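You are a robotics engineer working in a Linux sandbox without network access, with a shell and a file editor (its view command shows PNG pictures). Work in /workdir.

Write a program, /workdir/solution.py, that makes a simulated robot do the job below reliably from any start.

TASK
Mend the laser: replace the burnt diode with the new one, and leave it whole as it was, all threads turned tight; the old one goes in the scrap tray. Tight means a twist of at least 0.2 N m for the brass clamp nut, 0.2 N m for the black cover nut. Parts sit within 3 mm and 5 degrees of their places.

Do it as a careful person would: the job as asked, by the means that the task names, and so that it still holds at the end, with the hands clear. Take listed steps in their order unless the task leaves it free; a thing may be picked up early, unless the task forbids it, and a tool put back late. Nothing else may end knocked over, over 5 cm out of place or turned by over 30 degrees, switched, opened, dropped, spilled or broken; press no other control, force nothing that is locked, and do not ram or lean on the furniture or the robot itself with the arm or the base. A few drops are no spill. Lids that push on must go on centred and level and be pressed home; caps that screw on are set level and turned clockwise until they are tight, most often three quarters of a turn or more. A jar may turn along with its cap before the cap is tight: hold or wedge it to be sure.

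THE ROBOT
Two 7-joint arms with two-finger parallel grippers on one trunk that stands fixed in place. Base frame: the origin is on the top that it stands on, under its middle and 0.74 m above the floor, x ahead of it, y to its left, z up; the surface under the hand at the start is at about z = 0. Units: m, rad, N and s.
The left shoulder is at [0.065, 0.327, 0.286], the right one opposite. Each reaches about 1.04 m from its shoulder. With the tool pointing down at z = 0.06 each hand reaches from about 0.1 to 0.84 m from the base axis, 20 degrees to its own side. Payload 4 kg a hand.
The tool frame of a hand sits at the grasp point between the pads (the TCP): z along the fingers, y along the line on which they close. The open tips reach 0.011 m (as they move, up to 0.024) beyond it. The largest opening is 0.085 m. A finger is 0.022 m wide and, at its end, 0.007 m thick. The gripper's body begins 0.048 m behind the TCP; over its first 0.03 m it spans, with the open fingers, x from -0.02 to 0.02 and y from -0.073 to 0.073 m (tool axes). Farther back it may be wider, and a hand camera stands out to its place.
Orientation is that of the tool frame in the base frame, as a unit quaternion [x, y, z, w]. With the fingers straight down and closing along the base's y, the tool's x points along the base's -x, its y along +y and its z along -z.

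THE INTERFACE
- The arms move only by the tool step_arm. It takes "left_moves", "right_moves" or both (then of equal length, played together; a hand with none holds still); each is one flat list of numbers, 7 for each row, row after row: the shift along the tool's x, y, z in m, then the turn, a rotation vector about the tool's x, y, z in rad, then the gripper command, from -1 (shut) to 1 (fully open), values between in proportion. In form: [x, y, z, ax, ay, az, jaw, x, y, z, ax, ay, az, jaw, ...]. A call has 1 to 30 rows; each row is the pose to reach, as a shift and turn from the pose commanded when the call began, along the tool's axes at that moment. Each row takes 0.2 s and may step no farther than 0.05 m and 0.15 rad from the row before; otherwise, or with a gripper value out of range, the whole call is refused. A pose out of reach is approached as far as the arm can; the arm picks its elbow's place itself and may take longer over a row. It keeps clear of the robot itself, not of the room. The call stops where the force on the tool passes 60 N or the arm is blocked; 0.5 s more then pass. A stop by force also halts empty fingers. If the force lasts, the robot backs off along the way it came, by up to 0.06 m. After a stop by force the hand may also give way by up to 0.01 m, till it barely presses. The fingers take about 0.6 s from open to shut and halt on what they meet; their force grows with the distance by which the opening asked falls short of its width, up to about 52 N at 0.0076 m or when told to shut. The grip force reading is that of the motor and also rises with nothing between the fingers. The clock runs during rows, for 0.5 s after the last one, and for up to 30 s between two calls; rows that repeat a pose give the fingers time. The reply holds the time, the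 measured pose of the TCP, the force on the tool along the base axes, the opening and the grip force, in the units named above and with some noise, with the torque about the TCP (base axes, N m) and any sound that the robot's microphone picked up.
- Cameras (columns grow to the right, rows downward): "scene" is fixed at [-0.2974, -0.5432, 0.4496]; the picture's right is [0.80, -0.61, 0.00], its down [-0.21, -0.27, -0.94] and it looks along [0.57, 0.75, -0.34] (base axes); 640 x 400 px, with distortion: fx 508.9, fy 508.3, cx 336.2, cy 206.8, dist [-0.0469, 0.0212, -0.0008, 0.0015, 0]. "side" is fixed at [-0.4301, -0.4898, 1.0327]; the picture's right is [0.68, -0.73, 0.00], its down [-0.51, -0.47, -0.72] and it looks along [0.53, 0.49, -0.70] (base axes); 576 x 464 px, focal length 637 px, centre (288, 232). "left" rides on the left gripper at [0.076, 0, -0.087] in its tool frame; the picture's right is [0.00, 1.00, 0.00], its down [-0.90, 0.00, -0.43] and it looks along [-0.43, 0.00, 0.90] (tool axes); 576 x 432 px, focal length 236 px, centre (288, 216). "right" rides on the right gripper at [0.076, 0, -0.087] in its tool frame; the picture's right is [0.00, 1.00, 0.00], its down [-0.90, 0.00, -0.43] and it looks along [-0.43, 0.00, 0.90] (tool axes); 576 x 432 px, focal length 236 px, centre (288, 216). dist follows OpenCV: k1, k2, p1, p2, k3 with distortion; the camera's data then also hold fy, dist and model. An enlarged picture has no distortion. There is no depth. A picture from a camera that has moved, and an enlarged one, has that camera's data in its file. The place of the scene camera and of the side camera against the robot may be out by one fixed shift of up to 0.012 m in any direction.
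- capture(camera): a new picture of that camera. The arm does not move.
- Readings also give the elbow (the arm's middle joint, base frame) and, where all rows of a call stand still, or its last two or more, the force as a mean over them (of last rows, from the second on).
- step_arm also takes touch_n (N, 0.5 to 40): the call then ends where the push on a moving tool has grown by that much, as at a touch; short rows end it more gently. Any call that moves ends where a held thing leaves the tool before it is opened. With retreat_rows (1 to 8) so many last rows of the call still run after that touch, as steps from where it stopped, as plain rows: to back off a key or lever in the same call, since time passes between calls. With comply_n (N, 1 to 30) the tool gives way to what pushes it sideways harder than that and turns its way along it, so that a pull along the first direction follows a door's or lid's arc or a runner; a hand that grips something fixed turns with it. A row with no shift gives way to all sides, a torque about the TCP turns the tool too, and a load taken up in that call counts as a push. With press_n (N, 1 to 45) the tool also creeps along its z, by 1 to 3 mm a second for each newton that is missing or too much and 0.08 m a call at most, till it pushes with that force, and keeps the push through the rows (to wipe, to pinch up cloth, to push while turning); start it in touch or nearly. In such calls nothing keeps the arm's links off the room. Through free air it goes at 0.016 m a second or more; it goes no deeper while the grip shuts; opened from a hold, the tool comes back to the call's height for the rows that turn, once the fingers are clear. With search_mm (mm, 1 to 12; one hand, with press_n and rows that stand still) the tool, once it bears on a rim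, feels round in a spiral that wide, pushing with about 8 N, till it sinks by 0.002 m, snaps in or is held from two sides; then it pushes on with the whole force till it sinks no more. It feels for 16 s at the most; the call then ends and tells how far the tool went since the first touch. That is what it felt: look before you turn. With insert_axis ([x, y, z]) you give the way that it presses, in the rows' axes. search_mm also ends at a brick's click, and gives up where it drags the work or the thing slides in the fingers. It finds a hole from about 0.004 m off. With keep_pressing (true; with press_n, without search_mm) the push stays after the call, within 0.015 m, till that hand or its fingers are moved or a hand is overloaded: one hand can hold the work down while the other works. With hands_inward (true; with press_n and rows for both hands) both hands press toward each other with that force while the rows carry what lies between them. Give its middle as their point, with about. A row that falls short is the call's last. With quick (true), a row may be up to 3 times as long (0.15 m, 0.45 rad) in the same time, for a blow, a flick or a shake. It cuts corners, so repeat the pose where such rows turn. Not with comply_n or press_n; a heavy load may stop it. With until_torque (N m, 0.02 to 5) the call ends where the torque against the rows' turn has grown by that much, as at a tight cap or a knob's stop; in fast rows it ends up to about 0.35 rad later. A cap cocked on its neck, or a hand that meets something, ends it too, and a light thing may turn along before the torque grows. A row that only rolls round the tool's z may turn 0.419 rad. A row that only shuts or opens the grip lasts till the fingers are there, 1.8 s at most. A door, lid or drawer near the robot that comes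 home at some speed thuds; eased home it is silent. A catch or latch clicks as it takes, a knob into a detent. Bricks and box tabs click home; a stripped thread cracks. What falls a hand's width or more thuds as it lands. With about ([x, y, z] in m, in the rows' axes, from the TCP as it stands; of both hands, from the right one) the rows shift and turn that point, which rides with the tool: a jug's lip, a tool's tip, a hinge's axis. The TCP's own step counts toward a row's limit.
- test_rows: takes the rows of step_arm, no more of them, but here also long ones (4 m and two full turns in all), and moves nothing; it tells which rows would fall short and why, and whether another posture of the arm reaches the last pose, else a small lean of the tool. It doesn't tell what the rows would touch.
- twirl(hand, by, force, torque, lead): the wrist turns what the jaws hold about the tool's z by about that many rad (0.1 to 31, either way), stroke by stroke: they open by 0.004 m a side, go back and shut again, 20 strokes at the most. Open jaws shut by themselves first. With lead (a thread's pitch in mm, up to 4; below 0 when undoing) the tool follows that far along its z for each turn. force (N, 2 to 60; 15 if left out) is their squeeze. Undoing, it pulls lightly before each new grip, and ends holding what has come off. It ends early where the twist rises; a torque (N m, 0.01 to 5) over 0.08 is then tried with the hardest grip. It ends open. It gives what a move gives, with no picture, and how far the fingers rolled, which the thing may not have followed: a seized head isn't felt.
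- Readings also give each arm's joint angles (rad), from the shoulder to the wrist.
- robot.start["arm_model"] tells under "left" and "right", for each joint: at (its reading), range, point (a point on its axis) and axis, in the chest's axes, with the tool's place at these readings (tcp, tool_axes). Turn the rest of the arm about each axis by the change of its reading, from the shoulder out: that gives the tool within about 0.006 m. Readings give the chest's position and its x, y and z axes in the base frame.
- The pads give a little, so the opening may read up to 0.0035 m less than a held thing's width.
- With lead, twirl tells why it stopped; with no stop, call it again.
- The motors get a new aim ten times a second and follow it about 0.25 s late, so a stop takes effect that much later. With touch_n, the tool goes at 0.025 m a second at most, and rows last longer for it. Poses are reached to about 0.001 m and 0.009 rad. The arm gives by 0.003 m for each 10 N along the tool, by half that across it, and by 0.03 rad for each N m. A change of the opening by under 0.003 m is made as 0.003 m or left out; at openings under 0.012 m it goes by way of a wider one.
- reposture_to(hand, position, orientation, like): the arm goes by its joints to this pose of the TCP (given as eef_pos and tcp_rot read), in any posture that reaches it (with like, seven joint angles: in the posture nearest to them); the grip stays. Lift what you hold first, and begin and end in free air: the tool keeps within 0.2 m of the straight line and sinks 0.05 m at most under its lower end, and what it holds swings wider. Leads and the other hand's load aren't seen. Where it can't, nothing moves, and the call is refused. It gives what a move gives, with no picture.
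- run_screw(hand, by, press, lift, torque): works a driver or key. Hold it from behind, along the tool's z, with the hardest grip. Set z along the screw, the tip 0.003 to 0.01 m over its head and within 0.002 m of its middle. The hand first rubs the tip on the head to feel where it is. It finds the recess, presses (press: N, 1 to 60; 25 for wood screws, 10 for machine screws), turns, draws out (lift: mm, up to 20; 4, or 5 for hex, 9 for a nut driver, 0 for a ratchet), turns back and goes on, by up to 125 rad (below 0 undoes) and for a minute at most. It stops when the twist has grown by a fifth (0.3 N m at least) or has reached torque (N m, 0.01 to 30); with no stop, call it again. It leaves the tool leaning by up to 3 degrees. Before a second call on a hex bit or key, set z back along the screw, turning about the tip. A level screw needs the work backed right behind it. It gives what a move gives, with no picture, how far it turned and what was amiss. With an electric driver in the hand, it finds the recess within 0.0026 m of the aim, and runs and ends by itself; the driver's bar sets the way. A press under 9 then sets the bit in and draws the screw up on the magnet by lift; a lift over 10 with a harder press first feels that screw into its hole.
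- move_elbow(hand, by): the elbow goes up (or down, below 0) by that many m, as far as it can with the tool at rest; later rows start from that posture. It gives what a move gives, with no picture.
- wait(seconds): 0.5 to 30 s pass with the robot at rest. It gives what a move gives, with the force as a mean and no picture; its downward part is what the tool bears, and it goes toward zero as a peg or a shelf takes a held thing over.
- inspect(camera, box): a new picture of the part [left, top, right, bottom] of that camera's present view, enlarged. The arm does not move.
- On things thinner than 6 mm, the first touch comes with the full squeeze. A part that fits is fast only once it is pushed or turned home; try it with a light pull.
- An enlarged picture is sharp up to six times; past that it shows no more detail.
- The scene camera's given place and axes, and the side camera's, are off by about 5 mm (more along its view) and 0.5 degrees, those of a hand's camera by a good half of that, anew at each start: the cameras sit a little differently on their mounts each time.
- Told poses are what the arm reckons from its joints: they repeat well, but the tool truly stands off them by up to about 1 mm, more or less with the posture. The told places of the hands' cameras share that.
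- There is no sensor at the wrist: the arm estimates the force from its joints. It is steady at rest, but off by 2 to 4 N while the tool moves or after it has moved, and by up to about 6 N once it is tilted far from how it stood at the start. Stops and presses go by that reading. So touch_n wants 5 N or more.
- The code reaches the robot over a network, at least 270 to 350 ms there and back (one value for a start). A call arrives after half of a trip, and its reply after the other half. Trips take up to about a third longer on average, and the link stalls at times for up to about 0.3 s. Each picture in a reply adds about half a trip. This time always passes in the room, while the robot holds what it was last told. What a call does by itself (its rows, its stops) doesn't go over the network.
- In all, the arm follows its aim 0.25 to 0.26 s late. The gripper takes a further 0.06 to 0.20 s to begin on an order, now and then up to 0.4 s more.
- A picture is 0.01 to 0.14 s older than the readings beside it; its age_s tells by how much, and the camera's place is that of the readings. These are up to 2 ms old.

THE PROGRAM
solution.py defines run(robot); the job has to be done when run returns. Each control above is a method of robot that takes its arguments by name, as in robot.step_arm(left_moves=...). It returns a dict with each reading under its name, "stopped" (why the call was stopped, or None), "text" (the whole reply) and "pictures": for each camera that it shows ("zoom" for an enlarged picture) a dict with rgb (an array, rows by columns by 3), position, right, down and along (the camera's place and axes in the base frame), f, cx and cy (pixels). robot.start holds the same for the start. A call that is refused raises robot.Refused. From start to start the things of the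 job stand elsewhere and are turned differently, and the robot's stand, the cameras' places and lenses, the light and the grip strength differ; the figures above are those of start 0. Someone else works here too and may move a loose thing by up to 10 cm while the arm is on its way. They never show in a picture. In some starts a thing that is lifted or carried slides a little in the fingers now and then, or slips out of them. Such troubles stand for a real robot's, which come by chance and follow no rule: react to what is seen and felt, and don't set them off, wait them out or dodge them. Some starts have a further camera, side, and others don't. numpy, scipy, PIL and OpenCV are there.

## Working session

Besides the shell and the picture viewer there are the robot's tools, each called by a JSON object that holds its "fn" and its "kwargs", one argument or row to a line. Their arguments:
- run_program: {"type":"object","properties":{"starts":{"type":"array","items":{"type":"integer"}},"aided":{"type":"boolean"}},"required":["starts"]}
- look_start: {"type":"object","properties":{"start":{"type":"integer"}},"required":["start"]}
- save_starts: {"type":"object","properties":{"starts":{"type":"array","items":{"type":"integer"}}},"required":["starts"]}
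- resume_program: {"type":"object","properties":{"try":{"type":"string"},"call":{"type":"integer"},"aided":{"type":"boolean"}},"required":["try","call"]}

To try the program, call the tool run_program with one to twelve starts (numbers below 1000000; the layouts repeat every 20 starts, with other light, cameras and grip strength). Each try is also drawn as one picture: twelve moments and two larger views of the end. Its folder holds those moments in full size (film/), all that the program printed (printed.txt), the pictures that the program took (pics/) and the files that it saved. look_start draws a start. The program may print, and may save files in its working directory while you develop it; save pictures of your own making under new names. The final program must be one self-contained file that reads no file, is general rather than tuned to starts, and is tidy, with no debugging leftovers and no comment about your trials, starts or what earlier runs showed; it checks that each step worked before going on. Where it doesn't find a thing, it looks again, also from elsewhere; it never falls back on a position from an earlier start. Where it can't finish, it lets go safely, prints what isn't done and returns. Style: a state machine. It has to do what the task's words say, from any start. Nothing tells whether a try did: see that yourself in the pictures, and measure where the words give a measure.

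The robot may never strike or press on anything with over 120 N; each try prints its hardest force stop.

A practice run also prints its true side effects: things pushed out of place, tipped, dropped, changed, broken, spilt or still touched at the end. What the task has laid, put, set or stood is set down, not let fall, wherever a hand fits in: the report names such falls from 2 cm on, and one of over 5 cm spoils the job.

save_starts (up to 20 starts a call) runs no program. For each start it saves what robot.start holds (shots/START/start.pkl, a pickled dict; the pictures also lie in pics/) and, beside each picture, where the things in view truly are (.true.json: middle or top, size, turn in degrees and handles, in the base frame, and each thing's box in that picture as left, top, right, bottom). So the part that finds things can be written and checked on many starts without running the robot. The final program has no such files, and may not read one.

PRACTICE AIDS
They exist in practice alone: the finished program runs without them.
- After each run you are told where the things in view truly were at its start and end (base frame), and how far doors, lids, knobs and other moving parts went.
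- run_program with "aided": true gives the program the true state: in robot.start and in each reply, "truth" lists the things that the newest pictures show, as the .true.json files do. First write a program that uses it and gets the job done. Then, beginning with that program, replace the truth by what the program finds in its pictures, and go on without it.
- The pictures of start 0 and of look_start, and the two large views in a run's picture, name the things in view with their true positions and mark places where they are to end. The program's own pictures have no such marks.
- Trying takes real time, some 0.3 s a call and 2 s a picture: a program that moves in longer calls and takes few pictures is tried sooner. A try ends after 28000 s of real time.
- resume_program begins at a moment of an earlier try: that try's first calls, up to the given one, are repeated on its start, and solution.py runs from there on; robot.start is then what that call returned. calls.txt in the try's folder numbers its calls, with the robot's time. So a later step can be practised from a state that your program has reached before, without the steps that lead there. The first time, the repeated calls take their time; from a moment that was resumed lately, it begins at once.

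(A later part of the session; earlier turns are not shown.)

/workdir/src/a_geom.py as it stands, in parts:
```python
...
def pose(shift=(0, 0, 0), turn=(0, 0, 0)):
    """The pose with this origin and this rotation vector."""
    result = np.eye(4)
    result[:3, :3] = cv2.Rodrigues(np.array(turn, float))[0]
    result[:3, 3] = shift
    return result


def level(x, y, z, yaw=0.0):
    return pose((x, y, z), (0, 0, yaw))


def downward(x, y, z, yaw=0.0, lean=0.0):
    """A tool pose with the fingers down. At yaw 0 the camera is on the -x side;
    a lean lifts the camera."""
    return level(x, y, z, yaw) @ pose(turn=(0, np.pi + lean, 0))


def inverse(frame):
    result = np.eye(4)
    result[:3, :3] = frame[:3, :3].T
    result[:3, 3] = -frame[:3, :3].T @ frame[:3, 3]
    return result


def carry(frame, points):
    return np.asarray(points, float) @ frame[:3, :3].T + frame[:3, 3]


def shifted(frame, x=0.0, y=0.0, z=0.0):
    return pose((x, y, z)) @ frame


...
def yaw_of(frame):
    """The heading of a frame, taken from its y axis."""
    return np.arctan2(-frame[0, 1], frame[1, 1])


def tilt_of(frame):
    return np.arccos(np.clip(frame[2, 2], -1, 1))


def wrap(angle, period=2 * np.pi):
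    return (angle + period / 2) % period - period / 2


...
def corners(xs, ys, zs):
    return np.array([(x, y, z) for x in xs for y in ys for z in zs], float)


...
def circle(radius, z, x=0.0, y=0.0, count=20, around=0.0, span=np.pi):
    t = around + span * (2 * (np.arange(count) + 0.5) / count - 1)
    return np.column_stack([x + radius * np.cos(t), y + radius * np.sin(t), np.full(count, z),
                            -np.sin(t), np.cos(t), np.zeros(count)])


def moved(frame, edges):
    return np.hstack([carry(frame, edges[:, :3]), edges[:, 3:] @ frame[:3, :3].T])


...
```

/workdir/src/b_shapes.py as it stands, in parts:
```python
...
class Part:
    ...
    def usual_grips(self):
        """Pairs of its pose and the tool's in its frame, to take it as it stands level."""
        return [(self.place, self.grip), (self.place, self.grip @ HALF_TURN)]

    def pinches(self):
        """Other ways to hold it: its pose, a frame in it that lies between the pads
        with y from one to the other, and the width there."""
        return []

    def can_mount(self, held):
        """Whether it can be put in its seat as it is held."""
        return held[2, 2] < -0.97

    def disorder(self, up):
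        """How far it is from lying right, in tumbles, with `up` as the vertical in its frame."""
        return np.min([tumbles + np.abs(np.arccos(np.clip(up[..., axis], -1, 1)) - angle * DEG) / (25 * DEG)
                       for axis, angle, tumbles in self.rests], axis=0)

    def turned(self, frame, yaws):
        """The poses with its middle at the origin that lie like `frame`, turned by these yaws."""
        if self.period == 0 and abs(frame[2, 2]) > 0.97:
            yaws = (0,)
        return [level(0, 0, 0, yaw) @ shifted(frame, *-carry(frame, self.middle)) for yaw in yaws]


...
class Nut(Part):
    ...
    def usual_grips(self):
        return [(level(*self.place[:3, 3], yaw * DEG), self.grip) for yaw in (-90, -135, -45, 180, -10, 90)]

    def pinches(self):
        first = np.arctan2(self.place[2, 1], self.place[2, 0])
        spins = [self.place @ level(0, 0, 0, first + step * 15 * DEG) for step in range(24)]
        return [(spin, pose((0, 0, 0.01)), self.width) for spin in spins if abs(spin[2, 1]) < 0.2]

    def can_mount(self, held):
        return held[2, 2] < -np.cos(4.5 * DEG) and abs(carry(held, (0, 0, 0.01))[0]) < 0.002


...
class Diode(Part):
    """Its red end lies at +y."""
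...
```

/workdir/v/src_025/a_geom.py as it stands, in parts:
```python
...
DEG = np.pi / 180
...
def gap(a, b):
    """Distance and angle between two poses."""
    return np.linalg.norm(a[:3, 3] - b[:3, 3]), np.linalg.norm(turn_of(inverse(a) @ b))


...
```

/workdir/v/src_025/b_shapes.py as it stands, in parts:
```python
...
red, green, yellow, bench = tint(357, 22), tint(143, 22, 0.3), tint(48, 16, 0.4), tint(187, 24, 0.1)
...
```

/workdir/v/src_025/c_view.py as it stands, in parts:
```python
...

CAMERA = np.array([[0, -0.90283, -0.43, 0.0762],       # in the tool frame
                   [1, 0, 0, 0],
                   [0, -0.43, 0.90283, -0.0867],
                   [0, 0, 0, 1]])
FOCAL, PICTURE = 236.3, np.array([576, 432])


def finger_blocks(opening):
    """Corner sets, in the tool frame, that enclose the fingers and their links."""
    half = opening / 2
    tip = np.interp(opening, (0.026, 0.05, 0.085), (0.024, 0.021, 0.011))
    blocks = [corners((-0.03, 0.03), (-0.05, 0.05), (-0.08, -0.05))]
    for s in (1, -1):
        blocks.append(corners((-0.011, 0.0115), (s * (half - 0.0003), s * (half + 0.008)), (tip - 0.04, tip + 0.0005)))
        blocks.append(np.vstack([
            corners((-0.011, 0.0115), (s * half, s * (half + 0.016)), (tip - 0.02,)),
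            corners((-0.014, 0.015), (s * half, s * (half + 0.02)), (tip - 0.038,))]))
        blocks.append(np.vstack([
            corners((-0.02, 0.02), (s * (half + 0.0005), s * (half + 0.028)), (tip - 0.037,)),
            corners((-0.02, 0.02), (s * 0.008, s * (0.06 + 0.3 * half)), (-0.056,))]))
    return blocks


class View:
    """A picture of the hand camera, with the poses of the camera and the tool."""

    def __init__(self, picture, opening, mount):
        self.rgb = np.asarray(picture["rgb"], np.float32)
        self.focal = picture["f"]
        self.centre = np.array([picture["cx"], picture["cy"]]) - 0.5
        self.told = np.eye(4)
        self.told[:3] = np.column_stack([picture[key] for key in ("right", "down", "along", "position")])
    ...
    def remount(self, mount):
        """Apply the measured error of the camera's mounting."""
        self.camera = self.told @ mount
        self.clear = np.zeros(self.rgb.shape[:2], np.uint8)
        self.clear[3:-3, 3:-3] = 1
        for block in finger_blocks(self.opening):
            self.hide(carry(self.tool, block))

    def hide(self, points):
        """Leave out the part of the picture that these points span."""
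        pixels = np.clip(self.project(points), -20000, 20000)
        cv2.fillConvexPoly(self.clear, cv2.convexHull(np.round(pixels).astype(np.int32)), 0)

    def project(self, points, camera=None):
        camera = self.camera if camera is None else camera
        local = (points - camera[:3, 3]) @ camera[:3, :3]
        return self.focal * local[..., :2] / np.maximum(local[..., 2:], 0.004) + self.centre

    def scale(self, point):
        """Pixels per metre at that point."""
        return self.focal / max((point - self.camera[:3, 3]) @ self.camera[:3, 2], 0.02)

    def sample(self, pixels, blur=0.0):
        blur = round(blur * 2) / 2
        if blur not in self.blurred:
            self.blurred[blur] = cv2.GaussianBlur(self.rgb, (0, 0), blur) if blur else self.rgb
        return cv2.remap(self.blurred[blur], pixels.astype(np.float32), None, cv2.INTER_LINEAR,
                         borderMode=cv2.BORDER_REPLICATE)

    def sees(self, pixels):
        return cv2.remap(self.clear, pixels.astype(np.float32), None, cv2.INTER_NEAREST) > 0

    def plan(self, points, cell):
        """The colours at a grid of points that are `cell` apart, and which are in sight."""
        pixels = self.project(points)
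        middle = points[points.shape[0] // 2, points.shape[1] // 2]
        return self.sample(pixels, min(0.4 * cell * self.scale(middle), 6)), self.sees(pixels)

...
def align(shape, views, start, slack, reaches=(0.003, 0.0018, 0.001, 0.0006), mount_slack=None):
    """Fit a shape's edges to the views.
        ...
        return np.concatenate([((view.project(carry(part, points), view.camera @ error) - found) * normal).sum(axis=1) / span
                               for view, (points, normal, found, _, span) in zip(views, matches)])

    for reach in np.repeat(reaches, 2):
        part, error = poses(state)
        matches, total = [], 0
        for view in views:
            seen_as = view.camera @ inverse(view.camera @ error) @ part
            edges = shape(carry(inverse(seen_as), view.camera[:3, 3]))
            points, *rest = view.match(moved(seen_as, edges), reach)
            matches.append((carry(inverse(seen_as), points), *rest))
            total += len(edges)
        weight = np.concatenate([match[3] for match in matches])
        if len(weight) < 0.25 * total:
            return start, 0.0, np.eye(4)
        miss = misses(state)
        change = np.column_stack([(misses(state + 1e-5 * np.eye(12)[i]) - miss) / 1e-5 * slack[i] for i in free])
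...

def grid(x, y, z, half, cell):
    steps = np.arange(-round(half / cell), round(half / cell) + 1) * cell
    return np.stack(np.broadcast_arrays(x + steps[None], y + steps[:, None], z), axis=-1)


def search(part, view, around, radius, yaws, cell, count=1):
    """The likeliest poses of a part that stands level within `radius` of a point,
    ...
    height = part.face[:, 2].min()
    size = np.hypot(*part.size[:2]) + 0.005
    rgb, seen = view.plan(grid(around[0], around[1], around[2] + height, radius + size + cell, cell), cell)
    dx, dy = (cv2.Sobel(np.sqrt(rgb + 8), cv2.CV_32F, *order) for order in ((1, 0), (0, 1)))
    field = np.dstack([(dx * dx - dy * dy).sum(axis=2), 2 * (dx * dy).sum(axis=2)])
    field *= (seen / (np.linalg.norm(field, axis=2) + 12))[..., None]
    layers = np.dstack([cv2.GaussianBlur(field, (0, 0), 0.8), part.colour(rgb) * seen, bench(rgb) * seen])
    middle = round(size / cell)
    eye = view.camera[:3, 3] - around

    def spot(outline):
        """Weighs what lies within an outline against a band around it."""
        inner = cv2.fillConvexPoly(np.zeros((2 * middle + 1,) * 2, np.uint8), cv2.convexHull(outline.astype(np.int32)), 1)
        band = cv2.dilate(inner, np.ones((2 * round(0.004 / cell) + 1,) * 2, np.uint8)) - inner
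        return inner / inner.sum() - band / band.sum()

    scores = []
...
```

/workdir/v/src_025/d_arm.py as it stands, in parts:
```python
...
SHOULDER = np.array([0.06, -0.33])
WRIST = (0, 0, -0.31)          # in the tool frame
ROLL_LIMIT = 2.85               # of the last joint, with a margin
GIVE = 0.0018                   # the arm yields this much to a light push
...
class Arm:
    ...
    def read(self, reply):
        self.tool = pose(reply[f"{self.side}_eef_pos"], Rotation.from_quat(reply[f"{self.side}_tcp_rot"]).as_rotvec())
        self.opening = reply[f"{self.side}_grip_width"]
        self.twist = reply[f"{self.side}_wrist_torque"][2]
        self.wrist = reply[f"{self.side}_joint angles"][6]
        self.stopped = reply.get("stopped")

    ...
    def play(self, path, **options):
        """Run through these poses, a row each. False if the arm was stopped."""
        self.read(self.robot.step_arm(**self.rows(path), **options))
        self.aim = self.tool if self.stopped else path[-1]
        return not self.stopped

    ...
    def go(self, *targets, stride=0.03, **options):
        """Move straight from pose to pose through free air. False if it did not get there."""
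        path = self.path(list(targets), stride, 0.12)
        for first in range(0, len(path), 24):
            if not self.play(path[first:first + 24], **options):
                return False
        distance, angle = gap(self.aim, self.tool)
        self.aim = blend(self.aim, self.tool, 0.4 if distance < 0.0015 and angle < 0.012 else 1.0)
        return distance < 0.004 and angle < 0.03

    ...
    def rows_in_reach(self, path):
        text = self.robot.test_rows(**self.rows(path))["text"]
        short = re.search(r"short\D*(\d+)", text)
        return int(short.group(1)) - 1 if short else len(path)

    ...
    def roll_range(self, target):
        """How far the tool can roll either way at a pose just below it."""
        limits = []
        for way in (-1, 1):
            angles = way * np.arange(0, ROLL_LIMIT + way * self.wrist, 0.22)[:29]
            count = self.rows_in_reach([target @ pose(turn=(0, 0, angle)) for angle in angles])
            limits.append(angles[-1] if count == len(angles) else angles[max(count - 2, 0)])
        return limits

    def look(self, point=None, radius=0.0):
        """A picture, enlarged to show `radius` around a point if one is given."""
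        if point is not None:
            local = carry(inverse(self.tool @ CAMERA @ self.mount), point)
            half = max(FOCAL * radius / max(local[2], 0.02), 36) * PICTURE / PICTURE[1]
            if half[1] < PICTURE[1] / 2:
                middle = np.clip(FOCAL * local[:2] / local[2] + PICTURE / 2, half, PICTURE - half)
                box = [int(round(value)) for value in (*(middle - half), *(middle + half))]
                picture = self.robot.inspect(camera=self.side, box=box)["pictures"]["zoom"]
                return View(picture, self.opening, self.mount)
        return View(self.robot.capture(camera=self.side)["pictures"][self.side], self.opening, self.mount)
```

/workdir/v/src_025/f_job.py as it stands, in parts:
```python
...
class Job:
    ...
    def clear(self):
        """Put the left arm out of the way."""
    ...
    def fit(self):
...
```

```bash
cd /workdir; cat > v/e1.py <<'E'
exec(open('/workdir/v/ed.py').read())
s=open('/workdir/src/c_view.py').read()
i=s.index('def finger_blocks'); j=s.index('class View:')
s=s[:i]+s[j:]
s=s.replace('''CAMERA = np.array([[0, -0.90283, -0.43, 0.0762],       # in the tool frame
                   [1, 0, 0, 0],
                   [0, -0.43, 0.90283, -0.0867],
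                   [0, 0, 0, 1]])
FOCAL, PICTURE = 236.3, np.array([576, 432])
''','''FOCAL, PICTURE = 236.3, np.array([576, 432])
''')
i=s.index('def grid(')
s=s[:i]+'''def search(part, view, around, radius, turns, cell, count=1, allowed=None):
    """The likeliest poses of a part, with their scores, by the directions of its edges and
    the colour of its face. Each is one of the `turns`, set level with a point and within
    `radius` of it, on a cell that is allowed."""
    eye = view.camera[:3, 3] - around
    models = [moved(turn, part.edges(carry(inverse(turn), eye))) for turn in turns]
    height = np.median(np.vstack(models)[:, 2])
    middle = round((np.linalg.norm(part.half) + 0.005) / cell)
    points = grid(*around[:2], around[2] + height, radius + (middle + 1) * cell, cell)
    rgb, seen = view.plan(points, cell)
    dx, dy = (cv2.Sobel(np.sqrt(rgb + 8), cv2.CV_32F, *order) for order in ((1, 0), (0, 1)))
    field = np.dstack([(dx * dx - dy * dy).sum(axis=2), 2 * (dx * dy).sum(axis=2)])
    field *= (seen / (np.linalg.norm(field, axis=2) + 12))[..., None]
    layers = np.dstack([cv2.GaussianBlur(field, (0, 0), 0.8), part.colour(rgb) * seen, teal(rgb) * seen])

    def flat(model):
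        """Where points show on the plan, in cells from the middle of the stencil."""
        return (eye + (model - eye) * ((height - eye[2]) / (model[:, 2:] - eye[2])))[:, :2] / cell

    def cells(model):
        return np.clip(np.round(flat(model)).astype(np.int32) + middle, 0, 2 * middle)

    def spot(model):
        """Weighs what lies within an outline against a band around it."""
        inner = cv2.fillConvexPoly(np.zeros((2 * middle + 1,) * 2, np.uint8), cv2.convexHull(cells(model)), 1)
        band = cv2.dilate(inner, np.ones((2 * round(0.004 / cell) + 1,) * 2, np.uint8)) - inner
        return inner / inner.sum() - band / max(band.sum(), 1)

    scores = []
    for turn, edges in zip(turns, models):
        x, y = (flat(edges[:, :3] + 1e-4 * edges[:, 3:]) - flat(edges[:, :3])).T
        angle = 2 * np.arctan2(y, x)
        stencil = np.zeros((2 * middle + 1, 2 * middle + 1, 4), np.float32)
        np.add.at(stencil[..., :2], tuple(cells(edges[:, :3]).T[::-1]),
                  np.column_stack([-np.cos(angle), -np.sin(angle)]) / len(edges))
        stencil[..., 2] = 0.45 * spot(carry(turn, part.face))
        stencil[..., 3] = -0.4 * spot(edges[:, :3])
        scores.append(cv2.matchTemplate(layers.astype(np.float32), stencil, cv2.TM_CCORR))
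    points = points[middle:-middle, middle:-middle]
    best, which = np.max(scores, axis=0), np.argmax(scores, axis=0)
    if allowed is not None:
        best[~value_at(allowed, points)] = -1
    poses = []
    for _ in range(count):
        row, column = np.unravel_index(best.argmax(), best.shape)
        poses.append((float(best[row, column]), shifted(turns[which[row, column]], *points[row, column, :2], around[2])))
        cv2.circle(best, (int(column), int(row)), round(0.02 / cell), -1, -1)
    return poses


def headings(part, cell, span=np.pi):
    """The yaws to try for a part, in a search with that size of cell."""
    step = min(2.5 * cell / part.radius, 0.4 if part.period == 0 else 0.2)
    span = min(span, part.period / 2 or np.pi)
    return np.linspace(-span, span, 2 * int(np.ceil(span / step)) + 1)


def colours_at(view, frame, points):
    """The colours at those points of a part that are in sight."""
    pixels = view.project(carry(frame, points))[None]
    return view.sample(pixels, 1.0)[view.sees(pixels)][None]


def inside(points):
    return np.vstack([points.mean(axis=0) + share * (points - points.mean(axis=0)) for share in (0.5, 0.7, 0.85)])


def looks_right(part, view, frame):
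    """Whether the colours at that pose are the part's."""
    colours = colours_at(view, frame, inside(part.face))
    return colours.size > 0 and part.colour(colours).mean() > 0.35


def is_burnt(view, frame):
    """Whether the diode at that pose has the dark brown body of the burnt one."""
    body = colours_at(view, frame, corners((-0.003, 0, 0.003), np.linspace(-0.016, 0.014, 8), (0,)))
    end = colours_at(view, frame, inside(Diode.face))
    if not body.size or not end.size:
        return None
    body_red, _, body_blue = np.median(body[0], axis=0)
    return bool(body_blue ** 2 < 0.21 * body_red * np.percentile(end[0, :, 0], 70))


def slack_of(part, shift, rise, tilt, yaw):
    return (shift, shift, rise, *np.multiply((tilt, tilt, yaw), part.freedom))


def recognise(part, view, guess, radius, span):
    """The pose of a part that lies much like a guess, within `radius` and `span` of it, or None."""
    cell = max(part.radius / 36, radius / 60, 0.0005)
    turns = part.turned(guess, headings(part, cell, span))
    starts = search(part, view, carry(guess, part.middle), radius, turns, cell, 2)
    fits = []
    for slack in (slack_of(part, 0.004, 0.002, 0.01, 0.1), slack_of(part, 0.004, 0.01, 0.15, 0.1)):
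        for _, start in starts:
            frame, share, _ = align(part.edges, [view], start, slack)
            if share > 0.62 and looks_right(part, view, frame):
                fits.append((share, frame))
                if share > 0.76:
                    return frame
    return max(fits, key=lambda fit: fit[0])[1] if fits else None


def locate(part, views, around, radius, floor=-1.0):
    """The pose of a part that may lie any way, with its middle within `radius`
    of a point and none of it under a height, or None."""
    cell = max(part.radius / 36, 0.0006)
    slack = slack_of(part, 0.006, 0.006, 0.25, 0.25)
    found, most = None, 0.0
    for attitude, view in itertools.product(part.attitudes, views):
        turns = part.turned(pose(turn=attitude), headings(part, cell))
        (_, start), = search(part, view, around, radius, turns, cell)
        frame, share, _ = align(part.edges, [view], start, slack)
        if share > 0.45 and len(views) > 1:
            frame, share, _ = align(part.edges, views, frame, slack, (0.004, 0.0025, 0.0015, 0.001, 0.0006))
        evidence = (share - 0.4) * np.sqrt(sum(len(part.edges(carry(inverse(frame), other.eye))) for other in views))
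        if (share > 0.55 and evidence > most and looks_right(part, view, frame)
                and carry(frame, part.hull)[:, 2].min() > floor - 0.003):
            found, most = frame, evidence
    return found


def pose_in_hand(part, view, held):
    """The pose of a held part in the tool frame, or None. Between the pads it can slide
    and pitch; the further a pose is from `held`, the better it has to fit the picture."""
    pivot = level(*carry(view.tool, (0, 0, 0.019)), yaw_of(view.tool))
    within = inverse(pivot) @ view.tool @ held

    def shape(eye):
        return moved(within, part.edges(carry(inverse(within), eye)))

    firm = (0.0001 + 0.0005 * part.is_tall, 0.0005, 0.004, 0.006, 0.02, 0.02)
    loose = (0.001, 0.0005, 0.005, 0.01, 0.1, 0.04)
    slides = (0, -0.005, 0.005)
    trials = [(0.02 * (z != 0), pose((0, 0, z)), firm) for z in slides]
    trials += [(0.1, pose((x, 0, z), (0, pitch, 0)), loose)
               for x in (0, 0.004, -0.004) for pitch in (0, 0.12, -0.12, 0.27, -0.27) for z in slides]
    found, best = None, 0.4
    for doubt, change, slack in trials:
        frame, share, _ = align(shape, [view], pivot @ change, slack)
        if share - doubt > best:
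            found, best = inverse(view.tool) @ frame @ within, share - doubt
        if best > 0.78:
            break
    return found
'''
s=s.replace('''        self.camera = self.told @ mount
        self.clear''','''        self.camera = self.told @ mount
        self.eye = self.camera[:3, 3]
        self.clear''')
s=s.replace("eye = view.camera[:3, 3] - around","eye = view.eye - around").replace("carry(inverse(seen_as), view.camera[:3, 3])","carry(inverse(seen_as), view.eye)").replace("(point - self.camera[:3, 3])","(point - self.eye)")
open('/workdir/src/c_view.py','w').write(s)
E
python3 v/e1.py
cat > src/b_zhand.py <<'E'


# -------------------------------------------------------------------- hand
# All in the tool frame.

CAMERA = np.array([[0, -0.90283, -0.43, 0.0762],
                   [1, 0, 0, 0],
                   [0, -0.43, 0.90283, -0.0867],
                   [0, 0, 0, 1]])
WRIST = (0, 0, -0.31)
BODY_BLOCKS = [corners((-0.04, 0.04), (-0.042, 0.042), (-0.36, -0.075)),
               corners((-0.055, -0.03), (-0.022, 0.022), (-0.11, -0.066)),
               corners((0.03, 0.1), (-0.022, 0.022), (-0.115, -0.07)),
               corners((0.03, 0.078), (-0.048, 0.048), (-0.16, -0.125))]


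def tip_of(opening):
    """How far the fingertips reach at an opening."""
    return np.sqrt(0.0568 ** 2 - (opening / 2 - 0.0053) ** 2) - 0.0322


def finger_blocks(opening):
    """Blocks of eight corners that enclose the fingers and their links."""
    half, tip = opening / 2, tip_of(opening)
    blocks = [corners((-0.03, 0.03), (-0.05, 0.05), (-0.08, -0.05))]
    for s in (1, -1):
        blocks.append(corners((-0.011, 0.0113), (s * (half - 0.0003), s * (half + 0.0077)), (tip - 0.04, tip)))
        blocks.append(np.vstack([
            corners((-0.011, 0.0115), (s * half, s * (half + 0.016)), (tip - 0.02,)),
            corners((-0.014, 0.015), (s * half, s * (half + 0.02)), (tip - 0.038,))]))
        blocks.append(np.vstack([
            corners((-0.02, 0.02), (s * (half + 0.0005), s * (half + 0.028)), (tip - 0.037,)),
            corners((-0.02, 0.02), (s * 0.008, s * (0.06 + 0.3 * half)), (-0.056,))]))
    return blocks


def skin(block, step):
    """Points about `step` apart on the faces of a block of eight corners."""
    block = block.reshape(2, 2, 2, 3)
    counts = [int(np.linalg.norm(np.diff(block, axis=axis), axis=-1).max() / step) + 2 for axis in range(3)]
    weights = [np.column_stack([np.linspace(1, 0, count), np.linspace(0, 1, count)]) for count in counts]
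    outer = np.ones(counts, bool)
    outer[1:-1, 1:-1, 1:-1] = False
    return np.einsum("ai,bj,ck,ijkd->abcd", *weights, block)[outer]


@functools.lru_cache(maxsize=None)
def hand_points(width, opening):
    """Points on the hand as it closes from an opening to a width."""
    blocks = finger_blocks(opening) + finger_blocks(width + 0.001)[1::3] + BODY_BLOCKS
    return np.vstack([skin(block, np.clip((tip_of(opening) - block[:, 2].max()) / 6, 0.003, 0.016)) for block in blocks])
E
cat > src/e_bench.py <<'E'


# ------------------------------------------------------------------- bench
# A layer is a square map of the bench, with rows along y and columns along x.

CELL = 0.005
PLAN = grid(0.4, -0.1, 0.0, 0.55, CELL)
RELIEF_SIZE = 1101


def cells_of(layer, points):
    cell = CELL * (len(PLAN) - 1) / (len(layer) - 1)
    return np.clip(np.round((points[..., :2] - PLAN[0, 0, :2]) / cell).astype(np.int32), 0, len(layer) - 1)


def value_at(layer, points):
    cells = cells_of(layer, points)
    return layer[cells[..., 1], cells[..., 0]]


def reshaped(mask, operation, size):
    """A mask after one of OpenCV's morphological operations, with a square of that many cells."""
    return cv2.morphologyEx(mask.astype(np.uint8), operation, np.ones((size, size), np.uint8)) > 0


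def box_mask(frame, half_x, half_y):
    local = np.abs(carry(inverse(frame), PLAN))
    return (local[..., 0] < half_x) & (local[..., 1] < half_y)


def area_under(mask, points, margin):
    """For each cell of the plan, the area of the mask under a box around these points, set there."""
    low = np.round((points[:, :2].min(axis=0) - margin) / CELL).astype(int)
    high = np.round((points[:, :2].max(axis=0) + margin) / CELL).astype(int)
    return CELL ** 2 * cv2.boxFilter(mask.astype(np.float32), -1, tuple(high - low + 1), anchor=tuple(-low), normalize=False)


def too_near_or_far(wrist):
    """Whether the arm is sure not to get its wrist to these points."""
    reach = np.linalg.norm(wrist[..., :2] - SHOULDER, axis=-1)
    return (np.hypot(reach, wrist[..., 2] - 0.286) < 0.25) | (reach > 0.72)


class Bench:
    """Where the bench top is bare, as seen from above."""

    def __init__(self):
        self.bare = np.zeros(PLAN.shape[:2], bool)
        self.taken = np.zeros(PLAN.shape[:2], bool)
        self.barred = np.zeros(PLAN.shape[:2], bool)

    def add(self, view):
        rgb, seen = view.plan(PLAN, CELL)
        bare = cv2.medianBlur(teal(rgb).astype(np.float32), 3) > 0.5
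        self.bare |= seen & bare
        self.taken |= reshaped(seen, cv2.MORPH_ERODE, 7) & ~bare

    def open_top(self):
        """The cells where a loose thing can lie: not on the leaflet, and not off the bench."""
        return reshaped(self.bare, cv2.MORPH_CLOSE, 33)

    def backdrop(self, start):
        """The heights of the leaflet and whatever else rises beyond x = start."""
        wide = reshaped(reshaped(~self.bare & (PLAN[..., 0] > start), cv2.MORPH_OPEN, 25), cv2.MORPH_DILATE, 3)
        return np.minimum(1.4 * CELL * (np.cumsum(wide, axis=1) - 1), 0.27) * wide

    def bar(self, frame):
        """Rule out a place that proved to be of no use."""
        self.barred |= box_mask(frame, 0.03, 0.03)

    def spot(self, part, tools, others):
        """A level frame on the bare top with room for a part at its origin and for the
        hand at each of these poses in it, or None."""
        low = self.taken | ~self.bare
        walls = reshaped(low, cv2.MORPH_OPEN, 25)
        for other in others:
            centre = other.place @ pose(other.middle)
            low |= box_mask(level(*centre[:3, 3], yaw_of(centre)), *other.half[:2] + 0.005)
            if other.is_tall and not part.is_tall:
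                walls |= box_mask(centre, *other.half[:2])
            low |= np.linalg.norm(PLAN[..., :2] - centre[:2, 3], axis=2) < other.spare * (1 if part.is_tall else 0.4)
        base = np.linalg.norm(PLAN[..., :2] - ((0.32, -0.6) if part.is_tall else (0.33, -0.12)), axis=2)
        base += 1000 * ((PLAN[..., 0] < 0.15) | self.barred)
        hand = np.vstack([carry(tool, hand_points(part.width, part.opening)) for tool in tools])
        foot = np.vstack([part.hull, hand[hand[:, 2] < 0.02]])
        hand = hand[hand[:, 2] < part.half[2] * 2 + 0.16]
        best, least = None, 5.0
        for yaw in np.arange(4) * 90 * DEG:
            turn = level(0, 0, 0, yaw)
            cost = (base + 0.04 * abs(wrap(yaw_of(turn @ tools[0]) + 90 * DEG))
                    + 1e5 * area_under(low, carry(turn, foot), 0.012) + 60 * area_under(low, carry(turn, foot), 0.022)
                    + 1e4 * area_under(walls, carry(turn, hand), 0.01) + 15 * area_under(walls, carry(turn, hand), 0.03))
            for tool in tools:
                wrist = PLAN + carry(turn @ tool, WRIST)
                cost += 1000 * reshaped(too_near_or_far(wrist), cv2.MORPH_DILATE, 9)
            if cost.min() < least:
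                best, least = level(*PLAN[np.unravel_index(cost.argmin(), cost.shape)], yaw), cost.min()
        return best


class Relief:
    """How high things stand on the bench, by the millimetre."""

    def __init__(self, blocks, backdrop):
        self.blocks = blocks
        self.height = np.zeros((RELIEF_SIZE, RELIEF_SIZE), np.float32)
        for block in sorted(blocks, key=lambda block: block[:, 2].max()):
            cv2.fillConvexPoly(self.height, cv2.convexHull(cells_of(self.height, block)), float(block[:, 2].max()))
        self.raise_to(cv2.resize(backdrop.astype(np.float32), self.height.shape))

    def raise_to(self, layer):
        self.height = np.maximum(self.height, layer)
        self.widened = cv2.dilate(self.height, cv2.getStructuringElement(cv2.MORPH_ELLIPSE, (5, 5)))

    def add_clutter(self, part, view):
        """Add whatever else a picture shows on the bench next to a part."""
        view = copy.copy(view)
        view.clear = view.clear.copy()
        for block in self.blocks + [carry(part.place, part.middle + corners(*np.outer(part.half + 0.003, (-1, 1))))]:
            if block[:, 2].max() < view.eye[2] - 0.03:
                view.hide(block)
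        view.clear = reshaped(view.clear, cv2.MORPH_ERODE, 9).astype(np.uint8)
        points = grid(*carry(part.place, part.middle)[:2], 0.007, 0.05, 0.001)
        rgb, seen = view.plan(points, 0.001)
        taken = reshaped(seen & (cv2.medianBlur(teal(rgb).astype(np.float32), 5) < 0.3), cv2.MORPH_OPEN, 3)
        layer = np.zeros_like(self.height)
        layer[tuple(cells_of(layer, points[taken]).T[::-1])] = 0.02
        self.raise_to(layer)

    def clash(self, points):
        """A cost for these points being in things, or only just clear of them."""
        deep = np.count_nonzero(value_at(self.height, points) > points[:, 2])
        near = np.count_nonzero(value_at(self.widened, points) > points[:, 2] - 0.0008)
        return 1.5 * (deep > 0) + np.sqrt(deep) / 2 + np.sqrt(near) / 6

    def shows(self, part, frame, eye):
        """Whether most of a part at that pose is in sight from a point."""
        points = carry(frame, inside(part.face))
        points[:, 2] = points[:, 2].max()
        ways = (eye - points) / np.linalg.norm(eye - points, axis=1, keepdims=True)
        rays = points[:, None] + ways[:, None] * np.arange(0.008, 0.14, 0.003)[:, None]
        return (value_at(self.height, rays) < rays[..., 2]).all(axis=1).mean() > 0.8


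# ------------------------------------------------------------------- grips

Grip = namedtuple("Grip", "tool held width opening")
LEANS = np.arange(-35, 55.1, 0.5) * DEG     # at which the hand stays clear of the bench


def best_put(part, held, width):
    """The best way to set a held part down: its cost, and the tool's pose
    in a level frame that is on the bench under the part and headed like it."""
    up = np.column_stack([np.sin(LEANS), 0 * LEANS, -np.cos(LEANS)])
    sole = (carry(held, part.hull) @ up.T).min(axis=0)
    tips = (corners((-0.011, 0.011), (0,), (tip_of(width),)) @ up.T).min(axis=0) - 0.0005
    cost = part.disorder(up @ held[:3, :3]) + np.maximum(sole - tips, 0) / 0.012 + np.abs(LEANS) / (200 * DEG)
    best = cost.argmin()
    tool = downward(0, 0, -min(sole[best], tips[best]), 0, LEANS[best])
    return cost[best], inverse(level(*(tool @ held)[:2, 3], 0, yaw_of(tool @ held))) @ tool


def odd_grips(part):
    """All the grips on a part's pinches, with a cost for each being unsure."""
    for place, pinch, width in part.pinches():
        frame = place @ pinch
        slope, yaw, point = np.arcsin(np.clip(frame[2, 1], -1, 1)), yaw_of(frame), frame[:3, 3]
        if abs(slope) > 0.8:
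            continue
        squared = pose(point, -slope * np.array([np.cos(yaw), np.sin(yaw), 0])) @ pose(-point) @ place
        base = (0.15 + 2 * abs(slope) + abs(wrap(yaw + 90 * DEG)) / 15
                + np.linalg.norm(pinch[:3, 3] - part.middle) / 0.04 + 0.3 * (width > 0.03))
        for lean, aside, (depth, shallow) in itertools.product(
                np.array([0, 12, -12, 25, -24, 36, -35, 46, 55]) * DEG, (0, -0.0045, 0.0045, -0.008, 0.008),
                ((0.0065, 0.0), (0.0035, 0.1), (0.001, 0.5))):
            tool = downward(*point, yaw, lean) @ pose((-aside, 0, depth - tip_of(width)))
            if not too_near_or_far(carry(tool, WRIST)):
                yield base + shallow + (aside / 0.013) ** 2 + abs(lean) / 3, tool, inverse(tool) @ squared, width


def grips_on(part, relief, to_mount, failed):
    """Ways to take a loose part, the best first: clear of other things, and such that
    it can be mounted or set down right. Those like a failed one come late."""
    def clash(grip):
        doubt = sum(gap(grip.tool, other)[0] < 0.006 and gap(grip.tool, other)[1] < 0.3 for other in failed)
        return relief.clash(carry(grip.tool, hand_points(grip.width, grip.opening))) + 2 * doubt

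    usual = []
    if tilt_of(part.place) < 0.1:
        usual = [Grip(place @ grip, inverse(grip), part.width, part.opening) for place, grip in part.usual_grips()]
    yield from (grip for grip in usual if clash(grip) == 0 and relief.shows(part, part.place, (grip.tool @ CAMERA)[:3, 3]))
    rated = [(clash(grip), grip) for grip in usual]
    for cost, tool, held, width in odd_grips(part):
        if not (to_mount and part.can_mount(held)):
            cost += 0.8 * to_mount + best_put(part, held, width)[0]
        for room, narrow in ((0.009, 0.0), (0.004, 0.4)):
            grip = Grip(tool, held, width, width + room)
            rated.append((cost + narrow + clash(grip), grip))
    offered = []
    for _, grip in sorted(rated, key=lambda pair: pair[0])[:1500]:
        if all(np.abs(grip.tool - other)[:3, :3].max() > 0.1 for other in offered):
            offered.append(grip.tool)
            yield grip
E
python3 - <<'E'
exec(open('/workdir/v/ed.py').read())
f='/workdir/src/d_arm.py'
s=open(f).read()
s=s.replace("WRIST = (0, 0, -0.31)          # in the tool frame\n","")
s=s.replace('''        distance, angle = gap(self.aim, self.tool)
        self.aim = blend''','''        if 0.003 < gap(self.aim, self.tool)[0] < 0.02:
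            self.play([self.aim], **options)
        distance, angle = gap(self.aim, self.tool)
        self.aim = blend''')
s=s.replace('''        """How far the tool can roll either way at a pose just below it."""''','''        """How far the tool can roll either way at a pose, and still rise from there."""''')
s=s.replace('''            count = self.rows_in_reach([target @ pose(turn=(0, 0, angle)) for angle in angles])''','''            count = self.rows_in_reach([target @ pose((0, 0, -0.035 * (row % 2)), (0, 0, angle))
                                        for row, angle in enumerate(angles)])''')
s=s.replace('''    def look(self''','''    def steady_twist(self):
        """The twist about the vertical, as a mean of several readings at rest."""
        twists = []
        for _ in range(4):
            self.play([self.aim])
            twists.append(self.twist)
        return np.mean(twists)

    def look(self''')
open(f,'w').write(s)
E
cat v/ed.py
```

```text
def sub(f, a, b, n=1):
    f='/workdir/src/'+f
    s=open(f).read(); assert s.count(a)>=1, (f,a); assert n==0 or s.count(a)==n, (f,a,s.count(a)); open(f,'w').write(s.replace(a,b))
def between(f, a, b, new):
    f='/workdir/src/'+f
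    s=open(f).read(); i=s.index(a); j=s.index(b,i); open(f,'w').write(s[:i]+new+s[j:])
```

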